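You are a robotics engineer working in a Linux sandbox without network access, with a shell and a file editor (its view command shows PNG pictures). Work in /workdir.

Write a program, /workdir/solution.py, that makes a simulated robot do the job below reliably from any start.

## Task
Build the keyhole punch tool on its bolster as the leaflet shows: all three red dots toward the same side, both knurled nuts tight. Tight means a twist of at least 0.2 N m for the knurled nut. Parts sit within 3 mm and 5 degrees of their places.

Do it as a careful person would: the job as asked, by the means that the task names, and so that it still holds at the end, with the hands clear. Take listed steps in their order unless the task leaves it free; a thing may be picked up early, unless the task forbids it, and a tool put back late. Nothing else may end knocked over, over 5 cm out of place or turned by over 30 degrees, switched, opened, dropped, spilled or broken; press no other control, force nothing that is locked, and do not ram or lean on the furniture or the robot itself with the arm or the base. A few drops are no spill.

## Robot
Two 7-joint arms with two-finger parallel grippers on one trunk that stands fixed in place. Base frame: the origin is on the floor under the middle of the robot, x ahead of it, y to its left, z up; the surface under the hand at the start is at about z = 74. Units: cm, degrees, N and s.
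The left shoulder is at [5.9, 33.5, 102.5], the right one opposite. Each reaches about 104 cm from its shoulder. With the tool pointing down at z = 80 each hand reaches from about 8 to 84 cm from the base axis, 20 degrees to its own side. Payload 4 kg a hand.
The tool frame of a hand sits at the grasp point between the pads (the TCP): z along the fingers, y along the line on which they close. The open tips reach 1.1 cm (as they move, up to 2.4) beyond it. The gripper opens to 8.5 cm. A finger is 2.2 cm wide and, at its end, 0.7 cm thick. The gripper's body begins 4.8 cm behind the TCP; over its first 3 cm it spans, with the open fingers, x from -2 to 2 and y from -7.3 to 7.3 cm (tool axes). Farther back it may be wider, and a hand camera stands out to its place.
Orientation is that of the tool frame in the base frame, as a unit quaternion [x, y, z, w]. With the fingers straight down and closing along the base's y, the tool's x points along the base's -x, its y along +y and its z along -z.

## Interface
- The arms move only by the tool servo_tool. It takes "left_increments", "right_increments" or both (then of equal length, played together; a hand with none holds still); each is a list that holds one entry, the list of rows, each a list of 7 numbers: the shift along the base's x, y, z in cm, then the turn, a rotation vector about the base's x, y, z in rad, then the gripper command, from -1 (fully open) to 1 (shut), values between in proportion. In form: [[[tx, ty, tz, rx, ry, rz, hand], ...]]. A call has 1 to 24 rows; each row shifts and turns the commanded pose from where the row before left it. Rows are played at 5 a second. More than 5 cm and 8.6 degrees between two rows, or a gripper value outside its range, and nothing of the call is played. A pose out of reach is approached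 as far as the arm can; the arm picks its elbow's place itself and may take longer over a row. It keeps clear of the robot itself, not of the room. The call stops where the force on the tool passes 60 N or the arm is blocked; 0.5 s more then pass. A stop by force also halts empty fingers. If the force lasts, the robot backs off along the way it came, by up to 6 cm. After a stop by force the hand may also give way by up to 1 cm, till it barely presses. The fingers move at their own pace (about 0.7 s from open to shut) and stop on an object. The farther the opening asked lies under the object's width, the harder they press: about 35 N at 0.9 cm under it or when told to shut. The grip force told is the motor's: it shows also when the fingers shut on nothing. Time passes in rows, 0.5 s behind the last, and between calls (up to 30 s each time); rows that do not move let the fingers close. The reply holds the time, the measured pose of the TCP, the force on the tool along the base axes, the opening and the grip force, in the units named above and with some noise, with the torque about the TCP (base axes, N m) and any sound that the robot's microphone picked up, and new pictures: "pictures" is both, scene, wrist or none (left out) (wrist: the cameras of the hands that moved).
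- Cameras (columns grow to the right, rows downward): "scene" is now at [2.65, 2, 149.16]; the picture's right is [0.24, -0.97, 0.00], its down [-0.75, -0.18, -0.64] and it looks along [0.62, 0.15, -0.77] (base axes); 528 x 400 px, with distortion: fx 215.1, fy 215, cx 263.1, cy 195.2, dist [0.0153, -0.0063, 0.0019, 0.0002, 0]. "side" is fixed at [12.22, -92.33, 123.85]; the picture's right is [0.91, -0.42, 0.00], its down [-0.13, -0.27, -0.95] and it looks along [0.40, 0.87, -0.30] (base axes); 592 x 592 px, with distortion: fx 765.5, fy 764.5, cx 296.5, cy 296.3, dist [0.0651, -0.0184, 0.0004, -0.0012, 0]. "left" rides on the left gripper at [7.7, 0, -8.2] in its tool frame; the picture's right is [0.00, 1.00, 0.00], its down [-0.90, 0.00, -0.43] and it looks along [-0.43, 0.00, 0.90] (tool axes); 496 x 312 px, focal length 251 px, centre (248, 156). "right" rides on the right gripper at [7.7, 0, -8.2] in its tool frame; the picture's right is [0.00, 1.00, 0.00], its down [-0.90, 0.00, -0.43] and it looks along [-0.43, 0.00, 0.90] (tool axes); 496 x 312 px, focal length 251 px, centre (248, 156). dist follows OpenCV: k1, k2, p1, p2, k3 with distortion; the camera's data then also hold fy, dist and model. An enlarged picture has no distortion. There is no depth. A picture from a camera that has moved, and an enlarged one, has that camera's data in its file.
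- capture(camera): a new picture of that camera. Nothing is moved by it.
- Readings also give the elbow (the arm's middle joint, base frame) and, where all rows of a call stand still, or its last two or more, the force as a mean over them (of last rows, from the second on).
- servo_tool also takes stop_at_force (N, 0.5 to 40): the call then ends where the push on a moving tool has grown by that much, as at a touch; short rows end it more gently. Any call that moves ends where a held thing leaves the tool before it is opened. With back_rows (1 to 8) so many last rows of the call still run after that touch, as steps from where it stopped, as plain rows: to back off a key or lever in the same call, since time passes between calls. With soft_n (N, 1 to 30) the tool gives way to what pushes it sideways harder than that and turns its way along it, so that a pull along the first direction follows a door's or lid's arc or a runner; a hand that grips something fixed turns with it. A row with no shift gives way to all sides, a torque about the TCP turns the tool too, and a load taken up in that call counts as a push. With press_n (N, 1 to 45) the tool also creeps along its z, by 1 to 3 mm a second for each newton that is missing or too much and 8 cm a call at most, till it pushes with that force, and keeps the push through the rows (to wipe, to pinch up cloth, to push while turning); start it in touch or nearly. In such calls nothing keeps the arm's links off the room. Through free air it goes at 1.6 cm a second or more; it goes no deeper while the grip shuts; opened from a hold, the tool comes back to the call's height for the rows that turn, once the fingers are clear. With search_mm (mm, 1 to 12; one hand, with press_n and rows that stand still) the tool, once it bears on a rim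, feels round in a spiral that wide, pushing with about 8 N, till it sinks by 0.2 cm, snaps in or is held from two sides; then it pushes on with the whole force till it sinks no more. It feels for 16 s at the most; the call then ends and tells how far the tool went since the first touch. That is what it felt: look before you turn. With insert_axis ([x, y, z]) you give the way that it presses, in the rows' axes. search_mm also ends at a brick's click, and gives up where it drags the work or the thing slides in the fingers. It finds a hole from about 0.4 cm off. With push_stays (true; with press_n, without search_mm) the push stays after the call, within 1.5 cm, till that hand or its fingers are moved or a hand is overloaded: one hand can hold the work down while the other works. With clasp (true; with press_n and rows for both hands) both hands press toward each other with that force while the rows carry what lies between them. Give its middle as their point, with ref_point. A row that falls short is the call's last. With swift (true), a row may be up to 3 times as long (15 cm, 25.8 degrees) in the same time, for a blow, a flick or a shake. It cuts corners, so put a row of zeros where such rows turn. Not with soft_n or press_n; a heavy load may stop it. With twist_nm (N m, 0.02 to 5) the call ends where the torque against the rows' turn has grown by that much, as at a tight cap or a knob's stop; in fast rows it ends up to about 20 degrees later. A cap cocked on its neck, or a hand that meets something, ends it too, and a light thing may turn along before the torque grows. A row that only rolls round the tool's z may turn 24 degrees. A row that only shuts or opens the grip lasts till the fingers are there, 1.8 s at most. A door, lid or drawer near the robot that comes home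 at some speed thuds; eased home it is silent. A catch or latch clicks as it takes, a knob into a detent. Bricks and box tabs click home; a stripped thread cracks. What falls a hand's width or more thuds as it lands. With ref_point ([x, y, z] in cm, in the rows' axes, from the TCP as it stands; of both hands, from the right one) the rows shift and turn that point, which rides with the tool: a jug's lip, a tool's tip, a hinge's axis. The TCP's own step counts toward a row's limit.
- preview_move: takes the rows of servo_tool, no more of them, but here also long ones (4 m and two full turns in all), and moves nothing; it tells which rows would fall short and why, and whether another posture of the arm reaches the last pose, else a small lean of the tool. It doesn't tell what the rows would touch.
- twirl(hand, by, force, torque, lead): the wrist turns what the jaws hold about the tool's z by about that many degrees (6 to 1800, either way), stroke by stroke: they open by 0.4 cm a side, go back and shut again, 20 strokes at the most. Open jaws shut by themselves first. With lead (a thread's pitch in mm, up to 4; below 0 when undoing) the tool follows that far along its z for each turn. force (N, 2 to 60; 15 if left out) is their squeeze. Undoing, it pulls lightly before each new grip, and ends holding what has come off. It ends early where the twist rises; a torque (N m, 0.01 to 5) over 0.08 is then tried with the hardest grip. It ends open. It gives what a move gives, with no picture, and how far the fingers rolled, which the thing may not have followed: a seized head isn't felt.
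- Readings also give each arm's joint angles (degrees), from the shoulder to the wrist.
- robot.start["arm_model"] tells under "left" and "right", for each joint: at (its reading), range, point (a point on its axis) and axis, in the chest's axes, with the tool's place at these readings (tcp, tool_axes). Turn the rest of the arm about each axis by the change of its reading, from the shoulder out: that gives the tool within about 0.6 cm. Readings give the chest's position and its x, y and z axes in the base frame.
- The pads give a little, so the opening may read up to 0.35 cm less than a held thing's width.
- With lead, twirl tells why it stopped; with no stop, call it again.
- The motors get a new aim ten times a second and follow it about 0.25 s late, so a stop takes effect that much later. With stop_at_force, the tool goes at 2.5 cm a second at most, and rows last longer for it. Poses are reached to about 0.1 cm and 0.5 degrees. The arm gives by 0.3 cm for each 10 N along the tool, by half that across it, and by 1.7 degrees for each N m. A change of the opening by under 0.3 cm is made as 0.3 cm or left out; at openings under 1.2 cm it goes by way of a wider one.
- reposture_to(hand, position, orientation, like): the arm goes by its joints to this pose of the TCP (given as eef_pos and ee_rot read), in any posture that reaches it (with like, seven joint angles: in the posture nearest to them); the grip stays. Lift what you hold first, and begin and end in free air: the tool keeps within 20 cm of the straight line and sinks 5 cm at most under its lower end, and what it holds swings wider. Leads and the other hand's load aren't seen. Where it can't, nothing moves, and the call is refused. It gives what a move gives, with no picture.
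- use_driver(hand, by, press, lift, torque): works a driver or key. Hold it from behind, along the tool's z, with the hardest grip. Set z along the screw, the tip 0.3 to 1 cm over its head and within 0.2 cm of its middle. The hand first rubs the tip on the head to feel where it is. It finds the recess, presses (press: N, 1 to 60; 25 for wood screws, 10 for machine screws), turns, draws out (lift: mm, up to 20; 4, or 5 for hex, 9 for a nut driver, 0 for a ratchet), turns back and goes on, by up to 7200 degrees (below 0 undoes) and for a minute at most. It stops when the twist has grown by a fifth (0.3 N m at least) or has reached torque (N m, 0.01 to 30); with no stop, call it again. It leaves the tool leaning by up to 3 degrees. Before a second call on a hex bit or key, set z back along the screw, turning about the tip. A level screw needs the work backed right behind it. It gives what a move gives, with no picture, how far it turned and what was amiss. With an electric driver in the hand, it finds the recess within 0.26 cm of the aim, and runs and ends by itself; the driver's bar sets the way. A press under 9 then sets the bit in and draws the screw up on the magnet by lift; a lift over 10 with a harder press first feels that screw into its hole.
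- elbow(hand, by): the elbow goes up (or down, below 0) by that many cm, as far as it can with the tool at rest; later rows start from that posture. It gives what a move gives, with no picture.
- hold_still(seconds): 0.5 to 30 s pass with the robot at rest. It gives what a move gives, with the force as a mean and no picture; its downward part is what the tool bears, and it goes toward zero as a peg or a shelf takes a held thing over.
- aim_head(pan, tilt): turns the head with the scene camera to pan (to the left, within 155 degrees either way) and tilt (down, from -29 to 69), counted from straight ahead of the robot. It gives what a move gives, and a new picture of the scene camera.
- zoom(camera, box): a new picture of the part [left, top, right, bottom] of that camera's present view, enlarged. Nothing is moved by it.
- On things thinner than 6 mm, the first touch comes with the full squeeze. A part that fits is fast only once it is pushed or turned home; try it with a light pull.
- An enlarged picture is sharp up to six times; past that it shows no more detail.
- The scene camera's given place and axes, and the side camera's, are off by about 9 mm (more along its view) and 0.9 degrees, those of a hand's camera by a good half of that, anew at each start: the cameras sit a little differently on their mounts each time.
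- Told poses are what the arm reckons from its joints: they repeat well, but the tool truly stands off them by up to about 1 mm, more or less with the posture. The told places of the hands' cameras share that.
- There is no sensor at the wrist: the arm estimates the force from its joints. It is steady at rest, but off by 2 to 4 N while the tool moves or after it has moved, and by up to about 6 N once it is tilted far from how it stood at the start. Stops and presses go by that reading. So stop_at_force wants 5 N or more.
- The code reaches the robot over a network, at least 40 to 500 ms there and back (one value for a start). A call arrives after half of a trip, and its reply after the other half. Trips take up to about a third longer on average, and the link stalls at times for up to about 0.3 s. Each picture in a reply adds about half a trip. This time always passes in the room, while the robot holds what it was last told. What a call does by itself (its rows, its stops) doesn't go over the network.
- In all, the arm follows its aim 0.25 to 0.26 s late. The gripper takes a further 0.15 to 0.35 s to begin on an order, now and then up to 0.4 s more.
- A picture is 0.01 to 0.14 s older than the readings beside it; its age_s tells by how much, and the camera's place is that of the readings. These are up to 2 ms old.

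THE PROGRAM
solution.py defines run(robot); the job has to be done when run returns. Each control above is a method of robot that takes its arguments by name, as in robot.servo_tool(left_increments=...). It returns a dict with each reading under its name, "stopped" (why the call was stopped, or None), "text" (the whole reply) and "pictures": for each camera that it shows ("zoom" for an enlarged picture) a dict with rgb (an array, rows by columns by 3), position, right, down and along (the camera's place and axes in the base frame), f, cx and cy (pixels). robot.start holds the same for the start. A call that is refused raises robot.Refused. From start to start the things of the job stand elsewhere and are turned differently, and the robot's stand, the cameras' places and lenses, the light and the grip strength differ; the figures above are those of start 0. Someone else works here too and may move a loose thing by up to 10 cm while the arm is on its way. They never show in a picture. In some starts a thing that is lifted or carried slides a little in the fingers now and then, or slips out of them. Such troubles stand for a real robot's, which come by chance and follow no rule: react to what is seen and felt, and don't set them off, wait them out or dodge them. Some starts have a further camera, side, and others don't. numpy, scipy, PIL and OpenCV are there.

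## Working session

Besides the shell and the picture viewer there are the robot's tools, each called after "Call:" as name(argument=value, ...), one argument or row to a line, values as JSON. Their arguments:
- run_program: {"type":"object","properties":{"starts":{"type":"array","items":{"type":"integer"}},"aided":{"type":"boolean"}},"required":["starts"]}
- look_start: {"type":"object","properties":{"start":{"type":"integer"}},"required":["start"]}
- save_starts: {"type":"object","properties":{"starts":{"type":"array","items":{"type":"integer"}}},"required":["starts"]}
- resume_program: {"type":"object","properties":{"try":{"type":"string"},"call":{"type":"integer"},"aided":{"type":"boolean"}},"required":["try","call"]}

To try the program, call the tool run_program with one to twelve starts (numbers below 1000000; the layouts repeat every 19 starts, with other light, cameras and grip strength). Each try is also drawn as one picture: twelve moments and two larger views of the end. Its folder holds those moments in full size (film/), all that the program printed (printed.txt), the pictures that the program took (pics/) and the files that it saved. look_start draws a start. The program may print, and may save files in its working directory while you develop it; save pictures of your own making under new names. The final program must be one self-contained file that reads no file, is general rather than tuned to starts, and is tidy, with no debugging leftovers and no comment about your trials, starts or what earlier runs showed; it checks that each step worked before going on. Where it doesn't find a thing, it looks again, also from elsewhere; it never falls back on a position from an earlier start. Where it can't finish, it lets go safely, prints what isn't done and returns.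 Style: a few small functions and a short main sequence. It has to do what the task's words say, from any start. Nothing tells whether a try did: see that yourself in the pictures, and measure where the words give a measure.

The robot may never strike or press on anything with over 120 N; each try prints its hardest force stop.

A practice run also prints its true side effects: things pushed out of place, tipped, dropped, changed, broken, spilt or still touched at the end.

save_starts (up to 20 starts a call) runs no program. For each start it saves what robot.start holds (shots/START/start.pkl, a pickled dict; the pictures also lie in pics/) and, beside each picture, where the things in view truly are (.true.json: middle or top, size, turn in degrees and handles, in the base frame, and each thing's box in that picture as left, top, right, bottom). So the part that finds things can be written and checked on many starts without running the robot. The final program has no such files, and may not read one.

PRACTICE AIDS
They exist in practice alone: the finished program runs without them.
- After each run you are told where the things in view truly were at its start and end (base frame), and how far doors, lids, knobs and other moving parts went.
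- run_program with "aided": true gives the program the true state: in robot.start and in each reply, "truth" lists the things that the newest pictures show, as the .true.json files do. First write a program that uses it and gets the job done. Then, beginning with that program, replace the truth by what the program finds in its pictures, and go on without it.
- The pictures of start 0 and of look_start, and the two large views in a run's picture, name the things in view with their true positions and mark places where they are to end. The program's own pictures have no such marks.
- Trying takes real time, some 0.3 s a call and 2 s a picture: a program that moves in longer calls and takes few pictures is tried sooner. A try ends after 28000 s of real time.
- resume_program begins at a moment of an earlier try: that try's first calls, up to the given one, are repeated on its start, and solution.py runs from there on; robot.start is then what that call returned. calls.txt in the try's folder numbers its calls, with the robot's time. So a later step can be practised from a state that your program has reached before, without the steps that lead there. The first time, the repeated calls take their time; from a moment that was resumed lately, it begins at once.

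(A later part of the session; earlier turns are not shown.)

```bash
cd /workdir && cat src/h_*.py; cat dev/log.py; cat dev/e8.py
```

```text
# ---------------------------------------------------------------- handling

TIGHT = 0.4  # N m, twice what is asked, since the twist is only estimated


def look_closely(cell, part, plan):
    """Brings the open fingers just over the part and measures its pose from there."""
    arm, kind, others = plan.arm, part.kind, cell.besides(part)
    make_way(cell, arm)
    arm.opening = FULL_OPENING
    travel(arm, backed(plan.start @ plan.grasp, 8), cell.things)
    view = arm.look(apply(plan.start, kind.hull), 2.5)
    pose, share = best_of(judge([view], kind, pose, others)
                          for pose in [plan.start] + scan([view], kind, plan.start, 1.5, 10, 0.06, 3))
    log('look1', (pose - plan.start)[:3, 3], rotation_between(plan.start, pose), round(share, 2)); p1 = pose  # DEV
    snap('look1', view, [(kind, pose)], others)  # DEV
    if share > FAIR:
        arm.opening = plan.opening
        arm.move(backed(pose @ plan.grasp, 4))
        view = arm.look(apply(pose, kind.hull))
        pose, share = judge([view], kind, pose, others, spread=(0.2, 0.2, 0.03, 0.2, 0.2, 2))
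        log('look2', (pose - p1)[:3, 3], rotation_between(p1, pose), round(share, 2), pose[:3, 3])  # DEV
        snap('look2', view, [(kind, pose)], others)  # DEV
    if share <= FAIR:
        raise Trouble(f"the {kind.name} is not where it was seen")
    part.pose = pose


def feel_down(arm, goal, beyond=0.0):
    """Lowers the tool gently until it bears on something; tells whether it got down to goal."""
    for _ in range(2):
        arm.move(above(goal, -beyond), 0.4, stop_at_force=8)
        if arm.pose[2, 3] < goal[2, 3] + 0.2:
            return True
    return False


def pick(cell, part, plan):
    """Takes the part and lifts it a little."""
    arm = plan.arm
    look_closely(cell, part, plan)
    grasp = part.pose @ plan.grasp
    if not feel_down(arm, grasp):
        raise Trouble(f"the fingers met something beside the {part.kind.name}")
    arm.grip(plan.width - 1)
    if abs(arm.width - plan.width) > 0.4:
        raise Trouble(f"the fingers missed the {part.kind.name}")
    off = (inverse(arm.pose) @ grasp)[:3, 3]
    arm.load = Thing(part.kind, shift(off[0], 0, off[2]) @ inverse(plan.grasp))
    arm.move(above(arm.aim, 3.5), 1)


def correction(arm, things, around, others):
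    """The small move that lays the things, as one body, on what the hand sees around these points."""
    view, pivot = arm.look(around, 4), shift(*around.mean(0))

    def moved(step):
        return pivot @ nudge(step) @ inverse(pivot)

    step, share = fit(lambda s: [(view, view.pose, t.kind, moved(s) @ t.pose) for t in things],
                      (0.2, 0.2, 0.05, 0.1, 0.1, 0.7), (5, 3), [t for t in others if t not in things])
    log('base', step, round(share, 2)); snap('base', view, [(t.kind, moved(step) @ t.pose) for t in things], [t for t in others if t not in things])  # DEV
    return moved(step * (share > 0.3))


def held_pose(view, kind, expected, tool):
    """Where the held part is: as expected, slid down, or swung about the pads, if that fits clearly better."""
    pads = shift(*apply(tool, 1.8 * Z)) @ turn(Z, bearing(tool[:3, 1]) - 90)

    def shown(pose):
        return max(1, len(Trace(view, view.pose, kind, pose, (), 1).points))

    def match(guess, spread, handicap):
        pose, share = refine([view], kind, guess, spread, (8, 5, 3), pivot=pads)
        return pose, share * min(1, shown(pose) / shown(expected)) - handicap

    kept = match(expected, (0.1, 0.04, 0.04, 0.4, 0.7, 0.4), 0)
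    slid = best_of(match(above(expected, -drop), (0.02, 0.04, 0.3, 0.4, 0.7, 0.4), 0.05) for drop in (0.3, 0.6, 0.9))
    swung = best_of(match(pads @ shift(x, 0, z) @ turn(Y, pitch) @ inverse(pads) @ expected,
                          (0.15, 0.04, 0.15, 0.4, 8, 0.4), 0.1)
                    for x, z, pitch in itertools.product((-0.3, 0, 0.3), (-0.3, 0, 0.3), (-10, 0, 10)))
    log('held', *[f'{(p - expected)[:3, 3]} {s:.2f}' for p, s in (kept, slid, swung)], round(length(rotation_between(expected, swung[0])), 1))  # DEV
    return best_of([kept, slid, swung])[0]


def measure_load(arm):
    """Finds how the part sits in the fingers by now."""
    kind = arm.load.kind
    view = arm.look(apply(arm.pose @ arm.load.pose, kind.hull), 0.8)
    pose = held_pose(view, kind, arm.pose @ arm.load.pose, arm.pose)
    snap('held', view, [(kind, pose)], [], arm.pose, arm.pose @ arm.load.pose)  # DEV
    arm.load.pose = inverse(arm.pose) @ pose
    return Thing(kind, pose)


def work_in(arm, goal, depth):
    """Slides the load into its seat, feeling round for the opening where it catches; tells whether it is home."""
    arm.move(above(goal, depth + 0.4), 1, stop_at_force=10)
    if feel_down(arm, goal, 0.3):
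        return True
    for circle in (2, 4) if depth else ():
        arm.play([arm.aim] * 3, press_n=12, search_mm=circle, insert_axis=[0, 0, -1])
        log('searched', (arm.pose - goal)[:3, 3])  # DEV
        if arm.pose[2, 3] < goal[2, 3] + 0.25:
            break
    return arm.pose[2, 3] < goal[2, 3] + 0.45


def let_go(arm, rise):
    arm.load = None
    arm.grip(min(max(arm.width + 0.8, arm.opening), FULL_OPENING))
    arm.move(backed(arm.aim, rise), 1.5)


def put(cell, arm, part, goal):
    """Sets the held part down at the goal and lets go; tells whether it got there."""
    others = cell.besides(part)
    for _ in range(3):
        travel(arm, above(goal.pose @ inverse(arm.load.pose), goal.depth + 2), others)
        load, target = measure_load(arm), goal.pose
        if goal.base:
            target = correction(arm, [goal.base], apply(target, part.kind.hull), others + [load]) @ target
        tool = target @ inverse(arm.load.pose)
        if work_in(arm, tool, goal.depth):
            log('home', (arm.pose - tool)[:3, 3])  # DEV
            part.pose = target
            let_go(arm, max(goal.depth, part.kind.height) + 3)
            return True
        arm.move(above(arm.aim, tool[2, 3] + goal.depth + 2 - arm.aim[2, 3]), 1)
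    return False


def put_back(cell, arm, part):
    """Empties the hand after a mishap and lifts it clear."""
    with suppress(Trouble):
        if arm.load:
            sunk = gaps(part.kind, part.pose, cell.things).min() < -0.5
            if put(cell, arm, part, Goal(part.pose, 2.5 * sunk)):
                return
            feel_down(arm, part.pose @ inverse(arm.load.pose))
    let_go(arm, 6)


def transfer(cell, part, plan):
    """Moves the part as planned. If it does not go in, it is put back; after any mishap its place is forgotten."""
    log('=====', part.kind.name, 'to seat' if plan.goal.seat else 'aside', plan.goal.pose[:3, 3], plan.arm.side, round(plan.cost, 1), round(plan.width, 1), 'up', round(plan.start[2, 2], 1), round(plan.goal.pose[2, 2], 1), 'lean', *[round(np.degrees(np.arcsin((p @ plan.grasp)[2, 0]))) for p in (plan.start, plan.goal.pose)])  # DEV
    try:
        pick(cell, part, plan)
        if not put(cell, plan.arm, part, plan.goal):
            raise Trouble(f"the {part.kind.name} does not go into its place")
    except Trouble:
        cell.forget(part, part.pose if plan.arm.load else plan.arm.pose)
        put_back(cell, plan.arm, part)
        raise
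    if part.kind in PLATES and not upright(part.pose):
        cell.forget(part, part.pose)
    elif not plan.goal.base:
        part.pose = resting(part.kind, part.pose, [*apply(part.pose, part.kind.middle)[:2], BENCH])


def stations(cell, part, angle, drop=0.0):
    """Groups of goals at which the part, tipped by this angle, can be left for a while; the handiest first."""
    kind, others, groups = part.kind, cell.besides(part), []
    spots = np.array([(x, y, BENCH + drop) for x in (43, 50, 57, 64) for y in range(-35, 36, 7)])
    room = np.min([gap_to(spots + Z, thing.kind.solids, thing.pose) for thing in others], 0)
    yaws = range(0, 360 if angle % 180 else kind.period or 1, 45)
    for spot in spots[np.argsort(0.1 * length(spots[:, :2] - HANDY) - np.minimum(room, 9))]:
        poses = [resting(kind, turn(Z, yaw) @ way, spot) for yaw in yaws for way in tipped(kind, [angle])]
        goals = [Goal(pose) for pose in poses if all(gaps(kind, pose, others)[1:] > 2.5)]
        groups += [goals] * bool(goals)
        if len(groups) == 4:
            break
    return [sockets(cell, kind, others)] * (kind in TRAY_HOLES and not angle) + groups


def relay(cell, part, goals):
    """The move to the goals or, if no hand can do that at once, to a free place on the way; None if there is none."""
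    kind = part.kind
    plan = partial(plan_move, cell.arms, kind, things=cell.besides(part))
    direct = goals and plan(part.pose, goals)
    if direct:
        return direct
    angle = min((0, *kind.tumbles), key=lambda angle: abs(np.cos(np.radians(angle)) - part.pose[2, 2]))
    for group in stations(cell, part, angle):
        detours = [plan(part.pose, [goal]) for goal in group] if plan(part.pose, group) else []
        for detour in sorted(filter(None, detours), key=lambda detour: detour.cost):
            if not goals or plan(detour.goal.pose, goals):
                return detour
    return None


def next_move(cell, part, goals):
    """The next move on the part's way to the goals, or None; without goals, one that merely sets it aside.

    A tumbled part is first stood up, a quarter turn at a time. A plate is leant over so far that it settles flat.
    """
    if upright(part.pose) or not goals:
        return relay(cell, part, goals)
    if part.kind in TRAY_HOLES:
        holes, *free = stations(cell, part, 0)
        return holes and relay(cell, part, holes) or relay(cell, part, sum(free, []))
    angle = 90 if part.pose[2, 2] < -0.7 else 45 * (part.kind in PLATES)
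    return relay(cell, part, sum(stations(cell, part, angle, 0.4 * (part.kind not in PLATES)), []))


def blockers(cell, part):
    """The loose parts that keep the fingers from the part."""
    plan = plan_pick(cell.arms, part.kind, part.pose, set(cell.things) - set(cell.loose()))
    return [other for other in cell.loose()
            if plan and other is not part and crowding(plan.start @ plan.grasp, plan.opening, [other]) == np.inf]


def drag(cell, part):
    """Draws a part that cannot be gripped where it lies a little into the open; it is then looked for anew."""
    cell.forget(part, part.pose)
    for way in ways_out(cell.arms, part, cell.things, cell.drags):
        cost, arm, tool = plan_drag(cell.arms, part, way, cell.things)
        if cost < np.inf:
            log('DRAG', part.kind.name, part.place, way, arm.side, round(cost, 1), tool[:3, 2])  # DEV
            cell.drags += [apply(part.pose, part.kind.middle) + share * way for share in (0, 1)]
            make_way(cell, arm)
            arm.opening = 0
            travel(arm, above(tool, 4), cell.things + [part])
            if feel_down(arm, above(tool, 0.2)):
                stroke = line(arm.aim, shift(*way) @ arm.aim, 0.35)
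                arm.play([arm.aim] * 5 + stroke, press_n=10, insert_axis=[0, 0, -1])
            arm.move(above(arm.aim, 5), 1.5)
            return


def sits(kind, pose, goal):
    """Whether a part in this pose is home at the goal."""
    offsets = (apply(pose, kind.hull) - apply(home, kind.hull) for home in alike(kind, goal.pose))
    return any(length(off[:, :2]).max() < 0.45 and off[:, 2].max() < 0.25 for off in offsets)


def check_seated(cell, arm, part, goal):
    """Looks whether the part sits in its place; if that is not plain, it will be looked for."""
    others = cell.besides(part)
    view = arm.look(apply(part.pose, part.kind.hull), 1)
    pose, share = judge([view], part.kind, part.pose, others, spread=(0.15, 0.15, 0.03, 0.3, 0.3, 1))
    log('done', (pose - part.pose)[:3, 3], rotation_between(part.pose, pose), round(share, 2)); snap('done', view, [(part.kind, pose)], others)  # DEV
    if share < (FAIR if part.kind.radius > 5 else SURE) or not sits(part.kind, pose, goal):
        cell.forget(part, part.pose)
        raise Trouble(f"the {part.kind.name} does not sit in its place")
    part.pose, part.seat = goal.pose, goal.seat


def advance(cell, seat):
    """Makes the next move toward filling the seat; what lies loose on the bolster comes first."""
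    for kind in HOLDS:
        while cell.missing(kind):
            cell.things.append(search(cell, kind))
    goal, bolster = cell.goal(seat), cell.bolster
    parts = sorted((part for part in cell.loose() if part.kind is seat.kind),
                   key=lambda part: part.place @ (bolster.place - goal.pose[:3, 3]))
    for part in parts:
        if sits(part.kind, part.pose, goal):
            part.pose, part.seat = above(goal.pose, min(0, part.place[2] - goal.pose[2, 3])), seat
            return
    astray = [part for part in cell.loose() if BOLSTER.solids[0].side_gap(apply(inverse(bolster.pose), part.place)) < 0]
    wanted = astray or parts
    for part in itertools.chain(wanted, (other for part in wanted for other in blockers(cell, part))):
        plan = next_move(cell, part, [goal] * (part in parts))
        if plan:
            transfer(cell, part, plan)
            if plan.goal.seat:
                check_seated(cell, plan.arm, part, plan.goal)
            return
    drag(cell, wanted[0])


def slack(cell, nut):
    """How far the nut still has to go down its thread."""
    return max(0.0, float(nut.place[2] - cell.goal(nut.seat).pose[2, 3]) + THREAD)


def twist_reached(stopped):
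    """The twist, in N m, at which a twirl ended for this reason."""
    slipped = re.search(r"at about ([\d.]+) N m", stopped)
    return TIGHT if "rose to the torque" in stopped else float(slipped[1]) if slipped else 0.0


def straddle(cell, part, landmarks):
    """Lowers the open fingers round a fitted part, going by the landmarks; returns the arm."""
    plan = plan_pick(cell.arms, part.kind, part.pose, cell.besides(part), tilts=[0])
    if not plan:
        raise Stuck(f"no hand can get at the {part.kind.name}")
    arm, tool = plan.arm, plan.start @ plan.grasp
    make_way(cell, arm)
    arm.opening = plan.opening
    travel(arm, above(tool, part.kind.height + 4), cell.things)
    if not feel_down(arm, correction(arm, landmarks, apply(part.pose, part.kind.hull), cell.things) @ tool):
        let_go(arm, 6)
        raise Trouble(f"the fingers met something beside the {part.kind.name}")
    return arm


def turn_nut(cell, nut, until_tight):
    """Screws the nut down to the end of its slack, or on until it is tight."""
    limit, turned, stopped = 360 * slack(cell, nut) / PITCH + 1440 * until_tight, 0, ""
    arm = straddle(cell, nut, [nut, cell.goal(nut.seat).base])
    while turned < limit - 10 and not stopped:
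        reply = cell.robot.twirl(hand=arm.side, by=min(limit - turned, 1800), lead=10 * PITCH, torque=TIGHT)
        arm.read(reply)
        turned, stopped = turned + max(reply["fingers rolled"], 10), reply["stopped"] or ""
    log('nut', nut.place, arm.side, turned, stopped)  # DEV
    arm.aim, arm.opening = arm.pose, max(arm.width, arm.opening)
    arm.move(above(arm.aim, 5), 1.5)
    arm.move(arm.aim @ turn(Z, -arm.roll_sense * arm.joints[-1]))
    nut.pose = above(nut.pose, -min(turned / 360 * PITCH, slack(cell, nut)))
    if (stopped or until_tight) and (twist_reached(stopped) < 0.6 * TIGHT or slack(cell, nut) > 0.25):
        raise Trouble(f"a nut could not be screwed down ({stopped})")


def tighten(cell):
    """Runs one nut down, so that the shank plate stays level, then tightens both in turn, twice."""
    first, second = (thing for thing in cell.things if thing.kind is NUT)
    for nut, until_tight in [(first, False)] * (slack(cell, first) > PITCH) + [(second, True), (first, True)] * 2:
        try:
            turn_nut(cell, nut, until_tight)
        except Trouble:
            cell.forget(nut, nut.pose)
            raise
    cell.tight = True
    square_up(cell, cell.goal(first.seat).base)


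def square_up(cell, plate):
    """Closes the fingers on the plate's sides, which takes out the twist that tightening leaves in the stack."""
    arm = straddle(cell, plate, [cell.bolster])
    arm.grip(HOLDS[plate.kind][0].width - 1)
    let_go(arm, 9)


# ---------------------------------------------------------------- the job


def open_steps(cell):
    """What is still to do, in the leaflet's order, as pairs of a name and a function."""
    return ([("finding the parts", survey)] * (cell.first_look is None)
            + [("fitting a " + seat.kind.name, partial(advance, seat=seat)) for seat in cell.free_seats()]
            + [("tightening the nuts", tighten)] * (not cell.tight))


def build(cell):
    """Works at the first open step until none is left; after a mishap it tries again."""
    tries = Counter()
    while steps := open_steps(cell):
        name, step = steps[0]
        tries[len(steps)] += 1
        if tries[len(steps)] > 12:
            raise Stuck(f"{name} does not succeed")
        with suppress(Trouble):
            with logged(cell):  # DEV
                step(cell)  # DEV
            continue  # DEV
            step(cell)


def run(robot):
    robot = Spy(robot)  # DEV
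    cell = Cell(robot)
    prepare(cell)  # DEV
    try:
        build(cell)
    except (Stuck, robot.Refused) as reason:
        print(f"Stopped, as {reason}. Not done: {', '.join(name for name, _ in open_steps(cell))}.")
    with suppress(Stuck, robot.Refused):
        make_way(cell)
    final(cell)  # DEV

# ---- DEV
import pickle,time,re
np.set_printoptions(precision=2,suppress=True,linewidth=200)
LOGF=open('log.txt','w')
def log(*a): print(*a,file=LOGF,flush=True)
class Spy:
    def __init__(s,r): s._r=r; s.start=r.start; s.Refused=r.Refused; s.n=0; s.truth=None; s.last=None; SPY[0]=s
    def __getattr__(s,name):
        f=getattr(s._r,name)
        def g(**k):
            s.n+=1
            try: r=f(**k)
            except s.Refused as e: log(f'  #{s.n} {name} REFUSED {e}'); raise
            s.last=r
            if r.get('truth'): s.truth=r['truth']
            side=k.get('hand') or ('left' if 'left_increments' in k else 'right' if 'right_increments' in k else None)
            if side and side+'_eef_pos' in r:
                o={a:(np.round(b,2).tolist() if not isinstance(b,str) else b) for a,b in k.items() if 'incre' not in a and a not in('hand','position','orientation','like')}
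                extra=' | '.join(l for l in r['text'].split('\n') if l.strip() and not re.match(r'(time|left_|right_|chest|head pan|(left|right) joints allow)',l)); extra=re.sub('; the commanded pose[^|]*','',extra).replace('the force on the tool changed by as much as was asked','FORCE')
                log(f"  #{s.n} t{r['time']:.0f} {name[:5]} {side[0]}{len(k.get(side+'_increments',[[]])[0])} {o or ''} p{r[side+'_eef_pos']} F{r[side+'_contact_force']} T{r[side+'_ft_torque']} w{r[side+'_grip_width']} {extra[:400]}")
            return r
        return g
def rgb(v): return (np.clip(cv2.cvtColor(v.lab/np.float32([1,1.5,1.5]),cv2.COLOR_Lab2BGR),0,1)*255).astype(np.uint8)
def draw(v,items,k=1,others=(),blind=True):
    im=cv2.resize(rgb(v),None,fx=k,fy=k)
    for kind,pose in items:
        P=apply(pose,outline(kind,pose,v.eye,5/v.scale(pose[:3,3]))[:,:3])
        if blind: P=P[v.sees(P,others)]
        for a in v.project(P):
            if abs(a).max()<5000: cv2.circle(im,tuple(np.round((a+.5)*k-.5).astype(int).tolist()),0,(0,255,0),-1)
    return im
SN=[0]
def snap(name,v,items,others=(),*extra):
    SN[0]+=1; cv2.imwrite(f'v{SN[0]:03d}_{name}.jpg',draw(v,items,496//v.size[0],others)); log(f'   [v{SN[0]:03d} call {SPY[0].n}]')
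    with open('views.pkl','ab') as f: pickle.dump(dict(n=SN[0],name=name,call=v.call,pose=v.pose,told=v.told,items=[(k.name,p) for k,p in items],others=[(t.kind.name,t.pose) for t in others],fingers=[(2*abs(b.kind.solids[0].y)-.75,b.pose) for b in v.blinds],extra=extra),f)
SPY=[None]
def save(cell):
    pickle.dump(([(t.kind.name,t.pose,STEPS.index(t.seat) if t.seat else None) for t in cell.things],[a.camera_error for a in cell.arms],cell.head_error,None if cell.first_look is None else cell.first_look.astype(np.float16),cell.last_had),open(f'state{cell.robot.n}.pkl','wb'))
def restore(cell,path):
    T,ce,cell.head_error,fl,cell.last_had=pickle.load(open(path,'rb')); cell.first_look=fl.astype(np.float32)
    cell.things=[Thing(K[n],p,None if s is None else STEPS[s]) for n,p,s in T]; cell.bolster,cell.tray=cell.things[:2]
    for a,e in zip(cell.arms,ce): a.camera_error=e
from contextlib import contextmanager
@contextmanager
def logged(cell):
    try: yield
    except Stuck as e: log('TROUBLE',e,f'cpu{time.process_time():.0f}'); raise
    finally: save(cell)
def prepare(cell): cell.robot.cell=cell
def final(cell):
    if not cell.bolster: return
    p=cell.robot.capture(camera='scene')['pictures']['scene']; v=View(p,told_camera(p),cell.head_error)
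    p=cell.robot.zoom(camera='scene',box=zoom_box(v.size,v.project(cell.bolster.place[None]+5*Z)))['pictures']['zoom']; cv2.imwrite('final.png',p['rgb'][...,::-1])
    import resource; log('END',f'cpu{time.process_time():.0f} mem',resource.getrusage(0).ru_maxrss>>10,'tight',cell.tight)
K={k.name:k for k in [*HOLDS,BOLSTER,TRAY,LEAFLET]}
def resumed(robot,s):
    st=pickle.load(open(f'/workdir/shots/{s}/start.pkl','rb')); r=Spy(robot); r.start={**st,**{k:v for k,v in robot.start.items() if k not in('pictures','arm_model')}}; return r
_vi=View.__init__
def _vinit(s,*a,**k): _vi(s,*a,**k); s.call=SPY[0].n
View.__init__=_vinit
def truth_of(kind): return [(t['centre'],t['tilt'],t['yaw']) for t in (SPY[0].truth or []) if t['name']==kind.name]

def tr(cell,arm,*kinds):
    arm.look(cell.bolster.place[None]+10*Z,14); return [truth_of(k) for k in kinds]
def tz(arm,n=1):
    out=[]
    for _ in range(n): arm.read(arm.robot.hold_still(seconds=1)); out.append(arm.torque[2])
    return np.array(out)
def roll(arm,deg,step=3): n=int(abs(deg)/step); arm.play([arm.aim@turn(Z,deg*(i+1)/n) for i in range(n)])
def run(robot):
    robot=resumed(robot,4); cell=Cell(robot); prepare(cell); restore(cell,'/workdir/runs/020_start42/state'+str(max(n for n in (int(f.split('state')[-1][:-4]) for f in __import__('glob').glob('/workdir/runs/020_start42/state*')) if n<413))+'.pkl')
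    for a in cell.arms: a.opening=a.width
    nuts=[t for t in cell.things if t.kind is NUT]
    for nut in nuts: nut.pose=above(nut.pose,-THREAD)
    nut=nuts[1]
    arm=straddle(cell,nut,[nut,cell.goal(nut.seat).base]); home=arm.aim; ax=home[:3,0]; log('X',home[:3,3],ax)
    gf=lambda:robot.last[arm.side+'_gripper_force']
    def slide(tag,ds):
        out=[]; base=arm.aim
        for d in ds:
            g=shift(*(d*ax))@base
            arm.play(line(arm.aim,g,.25)+[g]*3); x=(arm.pose-base)[:3,3]@ax; out.append(f'{d}:{x:.2f}/{arm.force@ax:.1f}'+(f'/z{arm.force[2]:.0f}' if 'press' in tag else ''))
            if abs(x)>1.0: break
        log('X',tag,arm.width,gf(),*out); arm.move(base)
    for o in (2.3,2.15,0):
      for s in (1,-1):
        arm.grip(3.5); arm.move(home); arm.grip(o); arm.play([arm.aim]*4); slide(f'grip{o}',[s*d for d in (.3,.6,.9,1.2,1.5,1.8,2.1,2.4)])
    arm.grip(3.5); arm.move(above(home,1.6)); arm.grip(1.3)
    for s in (1,-1):
        arm.move(above(home,1.3)); arm.move(above(home,.3),.3); slide('press',[s*d for d in (.3,.6,.9,1.2,1.5,1.8)])
    arm.move(above(home,6))
```

```bash
cd /workdir && cat n1.py; ls runs | tail -20; ls runs/020_start42 | grep -v -E '^(v[0-9]|state)' ; export OMP_NUM_THREADS=1; python3 n1.py 2>&1 | tail -30
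```

```text
from vw import *
import re
END={'020_start38':(-91,58.2,-19.7,-74),'020_start39':(-90,59.3,-31,-142),'020_start40':(-88,55.3,-41.7,-45),'020_start41':(-100,50.6,-31,-74),'020_start42':(-97,54.2,-26.4,-77),'020_start43':(-83,57.6,-30,-130),'020_start44':(-92,53.2,-30.5,-141),'020_start45':(-90,50.7,-27.6,-76),'020_start46':(-88,58.5,-21.6,-38),'020_start47':(-88,59.1,-31.5,-140),'018_start17':(-86,60.4,-31.1,-140),'019_start1':(-90,59.3,-31,-62)}
for d,(y0,x,y,y1) in END.items():
    R=[r for r in recs('runs/'+d) if r['items'][0][0]=='knurled nut']
    i=[i for i,r in enumerate(R) if r['name']=='look2' and length(r['items'][0][1][:2,3]-(x,y))<.5]
    if not i: print(d,'none'); continue
    a=R[i[-1]]; b=[r for r in R[i[-1]:] if r['name']=='done'][0]
    placed=y0+rotation_between(a['fingers'][0][1],b['fingers'][0][1])[2]; pl=b['items'][0][1][:3,3]
    L=[l for l in open(f'runs/{d}/log.txt') if l.startswith('nut')]
    mine=[abs(float(re.findall(r'-?[\d.]+',l)[1])-pl[1])<2 for l in L]
    seq=[re.sub(r'^nut \[[^]]*\] (.)[a-z]* (\d+)[.0]* ?',r'\2',l.strip()) for l,m in zip(L,mine) if m]
    seq=[re.sub(r'it turns too.*about ([\d.]+).*',r'=\1',re.sub('the twist.*','=T',s)) for s in seq]
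    print(d,'first' if mine[0] else 'second','cw',round((placed-y1)%360),' '.join(seq))
017_start5
017_start7
017_start8
017_start9
018_start17
019_start1
020_start38
020_start39
020_start40
020_start41
020_start42
020_start43
020_start44
020_start45
020_start46
020_start47
021_start42
022_start42
023_start42
024_start42
calls.txt
film
film.png
final.png
log.txt
pics
printed.txt
solution.py
views.pkl
020_start38 first cw 359 1620 900=0.38 825=0.39
020_start39 second cw 82 2240=T 88=T
020_start40 first cw 0 1620 387=0.23 1484 206=0.38 786=T
020_start41 first cw 360 1620 435=0.23 410=0.32 719=0.31
020_start42 first cw 2 1620 444=0.25 1440 1440 320=0.28 1040=0.31 564=0.30 605=0.30
020_start43 second cw 70 2231=T 264=T
020_start44 second cw 81 2250=T 361=T
020_start45 first cw 1 1610 427=0.29 27=T
020_start46 first cw 339 1620 407=T 657=T
020_start47 second cw 81 2250=T 275=T
018_start17 second cw 81 2250=T 10=T
019_start1 first cw 3 1610 496=T 45=T
```

```bash
cd /workdir && for d in runs/020_*; do echo "== $d"; grep -E '^nut' $d/log.txt | cut -c1-170; done; cat dev/e7.py; grep -h '^X' runs/022*/log.txt runs/023*/log.txt | cut -c1-220
```

```text
== runs/020_start38
nut [67.96  9.34 84.65] left 1620.0 
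nut [67.94 19.74 84.65] left 2254.0 it turns too hard, or the strokes slip, at about 0.35 N m
nut [67.96  9.34 84.2 ] left 900.0 it turns too hard, or the strokes slip, at about 0.38 N m
nut [67.94 19.74 84.2 ] left 194.0 the twist at the wrist rose to the torque asked for
nut [67.96  9.34 84.2 ] left 825.0 it turns too hard, or the strokes slip, at about 0.39 N m
== runs/020_start39
nut [63.03  9.71 84.65] left 1610.0 
nut [63.02 -0.69 84.65] right 2240.0 the twist at the wrist rose to the torque asked for
nut [63.03  9.71 84.2 ] left 492.0 the twist at the wrist rose to the torque asked for
nut [63.02 -0.69 84.2 ] right 88.0 the twist at the wrist rose to the torque asked for
nut [63.03  9.71 84.2 ] left 10 the twist at the wrist rose to the torque asked for
== runs/020_start40
nut [ 57.95 -10.7   84.65] right 1620.0 
nut [57.96 -0.3  84.65] right 2748.0 it turns too hard, or the strokes slip, at about 0.38 N m
nut [ 57.95 -10.7   84.2 ] right 387.0 it turns too hard, or the strokes slip, at about 0.23 N m
nut [ 57.95 -10.7   84.21] right 1484.0 
nut [ 57.95 -10.7   84.18] right 206.0 it turns too hard, or the strokes slip, at about 0.38 N m
nut [57.96 -0.3  84.2 ] right 1361.0 it turns too hard, or the strokes slip, at about 0.36 N m
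nut [ 57.95 -10.7   84.18] right 786.0 the twist at the wrist rose to the torque asked for
nut [57.96 -0.3  84.2 ] right 254.0 it turns too hard, or the strokes slip, at about 0.38 N m
== runs/020_start41
nut [57.99 -0.7  84.65] right 1620.0 
nut [57.97  9.7  84.65] left 2244.0 it turns too hard, or the strokes slip, at about 0.33 N m
nut [57.99 -0.7  84.2 ] right 435.0 it turns too hard, or the strokes slip, at about 0.23 N m
nut [57.99 -0.7  84.2 ] right 410.0 it turns too hard, or the strokes slip, at about 0.32 N m
nut [57.97  9.7  84.2 ] left 384.0 it turns too hard, or the strokes slip, at about 0.35 N m
nut [57.99 -0.7  84.2 ] right 719.0 it turns too hard, or the strokes slip, at about 0.31 N m
nut [57.97  9.7  84.2 ] left 598.0 it turns too hard, or the strokes slip, at about 0.31 N m
== runs/020_start42
nut [58.    4.3  84.65] left 1620.0 
nut [57.99 14.7  84.65] left 2261.0 it turns too hard, or the strokes slip, at about 0.28 N m
nut [58.   4.3 84.2] left 444.0 it turns too hard, or the strokes slip, at about 0.25 N m
nut [57.99 14.7  84.2 ] left 1440.0 
nut [57.99 14.7  84.19] left 1440.0 
nut [57.99 14.7  84.21] left 625.0 it turns too hard, or the strokes slip, at about 0.29 N m
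nut [58.   4.3 84.2] left 1440.0 
nut [58.    4.3  84.19] left 1440.0 
nut [58.    4.3  84.22] left 320.0 it turns too hard, or the strokes slip, at about 0.28 N m
nut [57.99 14.7  84.2 ] left 1440.0 
nut [57.99 14.7  84.18] left 1165.0 it turns too hard, or the strokes slip, at about 0.28 N m
nut [58.   4.3 84.2] left 1040.0 it turns too hard, or the strokes slip, at about 0.31 N m
nut [57.99 14.7  84.18] left 1440.0 
nut [57.99 14.7  84.19] left 1277.0 it turns too hard, or the strokes slip, at about 0.36 N m
nut [58.   4.3 84.2] left 564.0 it turns too hard, or the strokes slip, at about 0.30 N m
nut [57.99 14.7  84.19] left 1364.0 it turns too hard, or the strokes slip, at about 0.32 N m
nut [58.   4.3 84.2] left 605.0 it turns too hard, or the strokes slip, at about 0.30 N m
== runs/020_start43
nut [57.94  9.77 84.65] left 1620.0 
nut [57.97 -0.63 84.65] right 2231.0 the twist at the wrist rose to the torque asked for
nut [57.94  9.77 84.2 ] left 571.0 the twist at the wrist rose to the torque asked for
nut [57.97 -0.63 84.2 ] right 264.0 the twist at the wrist rose to the torque asked for
nut [57.94  9.77 84.2 ] left 29.0 the twist at the wrist rose to the torque asked for
== runs/020_start44
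nut [57.98  9.71 84.65] left 1620.0 
nut [57.99 -0.69 84.65] right 2250.0 the twist at the wrist rose to the torque asked for
nut [57.98  9.71 84.2 ] left 503.0 the twist at the wrist rose to the torque asked for
nut [57.99 -0.69 84.2 ] right 361.0 the twist at the wrist rose to the torque asked for
nut [57.98  9.71 84.2 ] left 17.0 the twist at the wrist rose to the torque asked for
== runs/020_start45
nut [62.99  4.25 84.65] left 1610.0 
nut [62.97 14.65 84.65] left 2215.0 the twist at the wrist rose to the torque asked for
nut [62.99  4.25 84.2 ] left 427.0 it turns too hard, or the strokes slip, at about 0.29 N m
nut [62.97 14.65 84.2 ] left 210.0 the twist at the wrist rose to the torque asked for
nut [62.99  4.25 84.2 ] left 27.0 the twist at the wrist rose to the torque asked for
== runs/020_start46
nut [57.97  9.38 84.65] left 1620.0 
nut [57.93 19.78 84.65] left 3060.0 
nut [57.93 19.78 84.17] left 190.0 the twist at the wrist rose to the torque asked for
nut [57.97  9.38 84.2 ] left 407.0 the twist at the wrist rose to the torque asked for
nut [57.93 19.78 84.17] left 1104.0 the twist at the wrist rose to the torque asked for
nut [57.97  9.38 84.2 ] left 657.0 the twist at the wrist rose to the torque asked for
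== runs/020_start47
nut [58.01  9.7  84.65] left 1620.0 
nut [58.02 -0.7  84.65] right 2250.0 the twist at the wrist rose to the torque asked for
nut [58.01  9.7  84.2 ] left 570.0 the twist at the wrist rose to the torque asked for
nut [58.02 -0.7  84.2 ] right 275.0 the twist at the wrist rose to the torque asked for
nut [58.01  9.7  84.2 ] left 208.0 the twist at the wrist rose to the torque asked for

def tr(cell,arm,*kinds):
    arm.look(cell.bolster.place[None]+10*Z,14); return [truth_of(k) for k in kinds]
def tz(arm,n=1):
    out=[]
    for _ in range(n): arm.read(arm.robot.hold_still(seconds=1)); out.append(arm.torque[2])
    return np.array(out)
def roll(arm,deg,step=3): n=int(abs(deg)/step); arm.play([arm.aim@turn(Z,deg*(i+1)/n) for i in range(n)])
def run(robot):
    robot=resumed(robot,4); cell=Cell(robot); prepare(cell); restore(cell,'/workdir/runs/020_start42/state'+str(max(n for n in (int(f.split('state')[-1][:-4]) for f in __import__('glob').glob('/workdir/runs/020_start42/state*')) if n<413))+'.pkl')
    for a in cell.arms: a.opening=a.width
    nuts=[t for t in cell.things if t.kind is NUT]
    for nut in nuts: nut.pose=above(nut.pose,-THREAD)
    nut=nuts[1]
    arm=straddle(cell,nut,[nut,cell.goal(nut.seat).base]); home=arm.aim
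    def trial(q,step,n):
        a=arm.pose; st=arm.play([arm.aim@turn(Z,step*(i+1)) for i in range(n)],twist_nm=q); return f"{-rotation_between(a,arm.pose)[2]:.0f}" if st else '-'
    for step,n in ((3,10),(15,6)):
      for shut in (0,1):
        for q in ((.05,.1,.15,.2,.3) if not shut else (.1,.15,.2,.25,.3,.35,.4,.5)):
            out=[]
            for i in range(4):
                arm.opening=3.5; arm.move(home@turn(Z,-60+20*i))
                if shut: arm.grip(0); arm.play([arm.aim]*4)
                t0=arm.torque[2]; r=trial(q,step,n); out.append(f'{r}({arm.torque[2]-t0:.2f})')
                if shut: arm.grip(3.5)
            log('X',step,'shut' if shut else 'free',q,*out)
    arm.move(home)
    for f,q in ((15,.1),(15,.2),(15,.3),(15,.5),(15,.5),(60,.1),(60,.15),(60,.2),(60,.25),(60,.3),(60,.5),(60,.5),(5,.5),(5,.5)):
        r=robot.twirl(hand=arm.side,by=900,force=f,lead=0.01,torque=q); arm.read(r); log('X twirl',f,q,r['fingers rolled'],r['strokes'],r['stopped'])
    arm.aim=arm.pose; let_go(arm,9)
X 3 free 0.05 -(0.01) 4(-0.02) 5(0.11) -(-0.17)
X 3 free 0.1 11(0.18) -(-0.11) 2(0.34) -(-0.01)
X 3 free 0.15 -(-0.03) -(-0.14) -(-0.04) -(0.01)
X 3 free 0.2 -(-0.12) -(0.09) -(-0.13) -(0.12)
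X 3 free 0.3 -(0.02) -(0.14) -(-0.12) -(0.08)
X 3 shut 0.1 2(-0.12) 1(-0.02) 9(-0.15) 5(-0.08)
X 3 shut 0.15 17(-0.13) 9(0.10) 5(0.06) 3(-0.13)
X 3 shut 0.2 20(0.06) 1(-0.04) 7(-0.12) 18(0.00)
X 3 shut 0.25 -(-0.03) -(0.13) -(0.18) 25(0.01)
X 3 shut 0.3 16(0.09) -(0.22) -(0.02) -(0.03)
X 3 shut 0.35 -(0.07) -(0.26) -(-0.06) -(0.09)
X 3 shut 0.4 -(0.16) -(0.20) -(0.11) -(-0.06)
X 3 shut 0.5 -(0.16) -(0.15) -(0.16) -(0.16)
X 15 free 0.05 -(-0.08) 8(0.05) 20(0.00) 46(-0.12)
X 15 free 0.1 82(0.07) -(-0.04) -(-0.07) 16(-0.05)
X 15 free 0.15 -(0.11) -(-0.07) -(0.02) -(-0.08)
X 15 free 0.2 32(0.20) -(-0.14) -(0.05) -(-0.11)
X 15 free 0.3 -(0.17) -(-0.17) -(0.12) -(0.22)
X 15 shut 0.1 18(-0.16) 2(-0.03) 6(0.25) 1(0.03)
X 15 shut 0.15 4(-0.32) -(0.10) 8(-0.05) 19(-0.23)
X 15 shut 0.2 19(0.01) 27(-0.18) 8(0.21) 21(0.05)
X 15 shut 0.25 -(0.07) 9(-0.05) 9(0.06) 51(-0.04)
X 15 shut 0.3 -(0.08) -(0.15) -(0.02) -(0.14)
X 15 shut 0.35 -(-0.06) -(-0.06) -(0.14) 49(0.01)
X 15 shut 0.4 -(-0.01) -(0.11) -(0.01) -(-0.04)
X 15 shut 0.5 -(0.24) -(0.02) -(0.10) -(-0.21)
X twirl 15 0.1 2.0 2 the twist at the wrist rose to the torque asked for
X twirl 15 0.2 1.0 2 the twist at the wrist rose to the torque asked for
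X twirl 15 0.3 193.0 4 the twist at the wrist rose to the torque asked for
X twirl 15 0.5 187.0 5 the arm has no room for the strokes
X twirl 15 0.5 217.0 3 the grip shut on nothing
X twirl 60 0.1 0.0 0 the jaws are shut, and hold nothing
X twirl 60 0.15 0.0 0 the jaws are shut, and hold nothing
X twirl 60 0.2 0.0 0 the jaws are shut, and hold nothing
X twirl 60 0.25 0.0 0 the jaws are shut, and hold nothing
X twirl 60 0.3 0.0 0 the jaws are shut, and hold nothing
X twirl 60 0.5 0.0 0 the jaws are shut, and hold nothing
X twirl 60 0.5 0.0 0 the jaws are shut, and hold nothing
X twirl 5 0.5 0.0 0 the jaws are shut, and hold nothing
X twirl 5 0.5 0.0 0 the jaws are shut, and hold nothing
X [58.02 14.86 86.89] [ 0.96 -0.27  0.  ]
X free 3.43 0.2 -0.4/-0.2/0.09/z1 -0.2/-0.0/0.04/z2 -3.0/-2.7/0.01/z1 -0.4/-0.4/-0.03/z3 -2.2/-2.2/0.02/z1
X grip2.3 2.48 4.6 -5.1/-5.2/0.20/z1 3.9/3.7/-0.11/z1 -4.4/-4.3/0.25/z0 4.2/4.2/-0.15/z1 -4.6/-4.4/0.23/z2
X grip2.0 2.48 20.2 -8.3/-7.9/0.32/z2 6.4/6.3/-0.36/z1 -8.2/-7.9/0.33/z3 6.8/6.7/-0.36/z1 -3.6/-4.2/0.11/z2
X grip1.5 2.48 19.3 -6.7/-6.7/0.25/z3 6.7/6.4/-0.44/z2 -8.1/-7.8/0.32/z4 6.8/6.6/-0.41/z2 -3.4/-4.1/0.05/z2
X grip0 2.48 20.6 -8.6/-8.4/0.28/z2 5.4/5.3/-0.42/z0 -8.0/-7.7/0.34/z2 7.2/7.1/-0.40/z0 -0.5/-1.1/0.03/z0
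X high 2.48 21.1 -6.4/-6.1/0.25/z2 7.5/7.3/-0.36/z2 -5.8/-5.6/0.30/z3 7.6/7.2/-0.37/z1 0.8/0.4/0.05/z1
X low 2.48 21.2 -6.0/-5.8/0.32/z2 6.6/6.3/-0.40/z-1 -8.0/-7.9/0.32/z2 6.9/6.6/-0.43/z-0 -1.3/-2.2/0.06/z0
X press20 1.33 0.1 -10.3/-10.3/0.28/z20 -1.0/-0.5/-0.67/z20 -7.7/-7.5/0.44/z20 2.7/2.7/-0.68/z20 4.6/4.1/0.00/z19
X press40 1.36 0.9 -10.0/-9.7/0.55/z41 -0.1/-0.1/-0.60/z37 -8.9/-8.9/0.53/z41 2.2/2.2/-0.61/z37 1.5/1.2/-0.03/z40
X shank 2.48 20.5 -12.2/-11.7/1.09/z24 7.7/7.9/-0.03/z18 -12.3/-11.7/1.11/z24 7.6/7.5/0.13/z18 -5.9/-5.8/0.77/z22
```

```bash
cd /workdir && cat > solution.py <<'E'
def run(robot):
    row=[[[0,0,0,0,0,0,1]]*8]
    out=[]
    for i in range(4):
        r=robot.servo_tool(left_increments=row,right_increments=row); out.append((r['left_gripper_force'],r['right_gripper_force']))
    print(out)
E
head -3 runs/020_start40/calls.txt | cut -c1-200
```

```text
1 7.9 s reposture_to
2 15.3 s reposture_to
3 16.5 s aim_head
```

Call:
resume_program(
  try="020_start40",
  call=1,
)

```text
start 40: the program ran to its end; ended at 18 s after 4 calls; force stops 0; side effects: none; picture: runs/025_start40/film.png
truly, at the start (base frame, cm): keyhole die middle [55.1, -35.9, 77.9], turned -88.0 degrees; keyhole punch middle [41.8, -30.5, 76.5], turned 13.0 degrees; stripper plate middle [42.5, 12.8, 74.4], turned -101.0 degrees; punch plate middle [55.8, 24.0, 75.9], turned -81.0 degrees; shank plate middle [67.8, 15.7, 75.9], turned 178.0 degrees; guide pillar middle [69.1, -23.8, 79.0], turned -88.0 degrees; round die middle [54.7, -24.3, 77.9], turned -88.0 degrees; stock guide middle [44.9, -4.8, 74.5], turned -78.0 degrees; die spring middle [61.9, -24.1, 78.3], turned -88.0 degrees; round punch middle [73.8, -15.4, 76.5], turned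 100.0 degrees; guide pillar middle [69.3, -29.6, 79.0], turned -88.0 degrees; round die middle [54.9, -30.1, 77.9], turned -88.0 degrees; stock guide middle [66.4, 8.2, 74.5], turned -91.0 degrees; die spring middle [62.1, -29.9, 78.3], turned -88.0 degrees; round punch middle [43.9, -15.6, 76.5], turned 8.0 degrees; knurled nut middle [55.3, -41.7, 77.4], turned -88.0 degrees
truly, at the end (base frame, cm): keyhole die middle [55.1, -35.9, 77.9], turned -88.0 degrees; keyhole punch middle [41.8, -30.5, 76.5], turned 13.0 degrees; stripper plate middle [42.5, 12.8, 74.4], turned -101.0 degrees; punch plate middle [55.8, 24.0, 75.9], turned -81.0 degrees; shank plate middle [67.8, 15.7, 75.9], turned 178.0 degrees; guide pillar middle [69.1, -23.8, 79.0], turned -88.0 degrees; round die middle [54.7, -24.3, 77.9], turned -88.0 degrees; stock guide middle [44.9, -4.8, 74.5], turned -78.0 degrees; die spring middle [61.9, -24.1, 78.3], turned -88.0 degrees; round punch middle [73.8, -15.4, 76.5], turned 100.0 degrees; guide pillar middle [69.3, -29.6, 79.0], turned -88.0 degrees; round die middle [54.9, -30.1, 77.9], turned -88.0 degrees; stock guide middle [66.4, 8.2, 74.5], turned -91.0 degrees; die spring middle [62.1, -29.9, 78.3], turned -88.0 degrees; round punch middle [43.9, -15.6, 76.5], turned 8.0 degrees; knurled nut middle [55.3, -41.7, 77.4], turned -88.0 degrees
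[(21.1, 14.1), (20.7, 14.8), (21.1, 14.1), (21.1, 14.0)]
```

Call:
resume_program(
  try="020_start41",
  call=1,
)

```text
start 41: the program ran to its end; ended at 18 s after 4 calls; force stops 0; side effects: none; picture: runs/026_start41/film.png
truly, at the start (base frame, cm): keyhole die middle [51.6, -25.3, 77.9], turned -100.0 degrees; keyhole punch middle [38.6, -13.1, 76.5], turned -12.0 degrees; stripper plate middle [34.9, 28.7, 74.4], turned 33.0 degrees; punch plate middle [58.2, 27.7, 75.9], turned -88.0 degrees; shank plate middle [74.4, 27.1, 75.9], turned 130.0 degrees; guide pillar middle [67.9, -16.4, 79.0], turned -100.0 degrees; round die middle [53.7, -13.8, 77.9], turned -100.0 degrees; stock guide middle [75.9, -11.6, 74.5], turned -12.0 degrees; die spring middle [60.8, -15.1, 78.3], turned -100.0 degrees; round punch middle [44.6, -4.1, 76.5], turned -138.0 degrees; guide pillar middle [66.8, -22.1, 79.0], turned -100.0 degrees; round die middle [52.7, -19.5, 77.9], turned -100.0 degrees; stock guide middle [71.0, 9.9, 74.5], turned 72.0 degrees; die spring middle [59.7, -20.8, 78.3], turned -100.0 degrees; round punch middle [81.2, -29.7, 76.5], turned 60.0 degrees; knurled nut middle [50.6, -31.0, 77.4], turned -100.0 degrees
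truly, at the end (base frame, cm): keyhole die middle [51.6, -25.3, 77.9], turned -100.0 degrees; keyhole punch middle [38.6, -13.1, 76.5], turned -12.0 degrees; stripper plate middle [34.9, 28.7, 74.4], turned 33.0 degrees; punch plate middle [58.2, 27.7, 75.9], turned -88.0 degrees; shank plate middle [74.4, 27.1, 75.9], turned 130.0 degrees; guide pillar middle [67.9, -16.4, 79.0], turned -100.0 degrees; round die middle [53.7, -13.8, 77.9], turned -100.0 degrees; stock guide middle [75.9, -11.6, 74.5], turned -12.0 degrees; die spring middle [60.8, -15.1, 78.3], turned -100.0 degrees; round punch middle [44.6, -4.1, 76.5], turned -138.0 degrees; guide pillar middle [66.8, -22.1, 79.0], turned -100.0 degrees; round die middle [52.7, -19.5, 77.9], turned -100.0 degrees; stock guide middle [71.0, 9.9, 74.5], turned 72.0 degrees; die spring middle [59.7, -20.8, 78.3], turned -100.0 degrees; round punch middle [81.2, -29.7, 76.5], turned 60.0 degrees; knurled nut middle [50.6, -31.0, 77.4], turned -100.0 degrees
[(11.4, 16.7), (11.5, 17.2), (11.4, 17.2), (11.4, 17.2)]
```

Call:
resume_program(
  try="020_start38",
  call=1,
)

```text
start 38: the program ran to its end; ended at 17 s after 4 calls; force stops 0; side effects: none; picture: runs/027_start38/film.png
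truly, at the start (base frame, cm): keyhole die middle [58.3, -13.9, 77.9], turned -91.0 degrees; keyhole punch middle [61.1, 14.3, 76.5], turned -141.0 degrees; stripper plate middle [63.6, 43.4, 74.4], turned -82.0 degrees; punch plate middle [75.8, 41.9, 75.9], turned -86.0 degrees; shank plate middle [81.4, 22.4, 75.9], turned -113.0 degrees; guide pillar middle [72.9, -2.6, 79.0], turned -91.0 degrees; round die middle [58.5, -2.3, 77.9], turned -91.0 degrees; stock guide middle [51.4, 37.0, 74.5], turned 137.0 degrees; die spring middle [65.7, -2.4, 78.3], turned -91.0 degrees; round punch middle [79.7, -16.1, 76.5], turned -83.0 degrees; guide pillar middle [72.8, -8.4, 79.0], turned -91.0 degrees; round die middle [58.4, -8.1, 77.9], turned -91.0 degrees; stock guide middle [51.1, 14.4, 74.5], turned 11.0 degrees; die spring middle [65.6, -8.2, 78.3], turned -91.0 degrees; round punch middle [85.5, 11.2, 76.5], turned -31.0 degrees; knurled nut middle [58.2, -19.7, 77.4], turned -91.0 degrees
truly, at the end (base frame, cm): keyhole die middle [58.3, -13.9, 77.9], turned -91.0 degrees; keyhole punch middle [61.1, 14.3, 76.5], turned -141.0 degrees; stripper plate middle [63.6, 43.4, 74.4], turned -82.0 degrees; punch plate middle [75.8, 41.9, 75.9], turned -86.0 degrees; shank plate middle [81.4, 22.4, 75.9], turned -113.0 degrees; guide pillar middle [72.9, -2.6, 79.0], turned -91.0 degrees; round die middle [58.5, -2.3, 77.9], turned -91.0 degrees; stock guide middle [51.4, 37.0, 74.5], turned 137.0 degrees; die spring middle [65.7, -2.4, 78.3], turned -91.0 degrees; round punch middle [79.7, -16.1, 76.5], turned -83.0 degrees; guide pillar middle [72.8, -8.4, 79.0], turned -91.0 degrees; round die middle [58.4, -8.1, 77.9], turned -91.0 degrees; stock guide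 middle [51.1, 14.4, 74.5], turned 11.0 degrees; die spring middle [65.6, -8.2, 78.3], turned -91.0 degrees; round punch middle [85.5, 11.2, 76.5], turned -31.0 degrees; knurled nut middle [58.2, -19.7, 77.4], turned -91.0 degrees
[(20.8, 14.9), (20.8, 14.5), (21.0, 14.0), (20.3, 14.6)]
```

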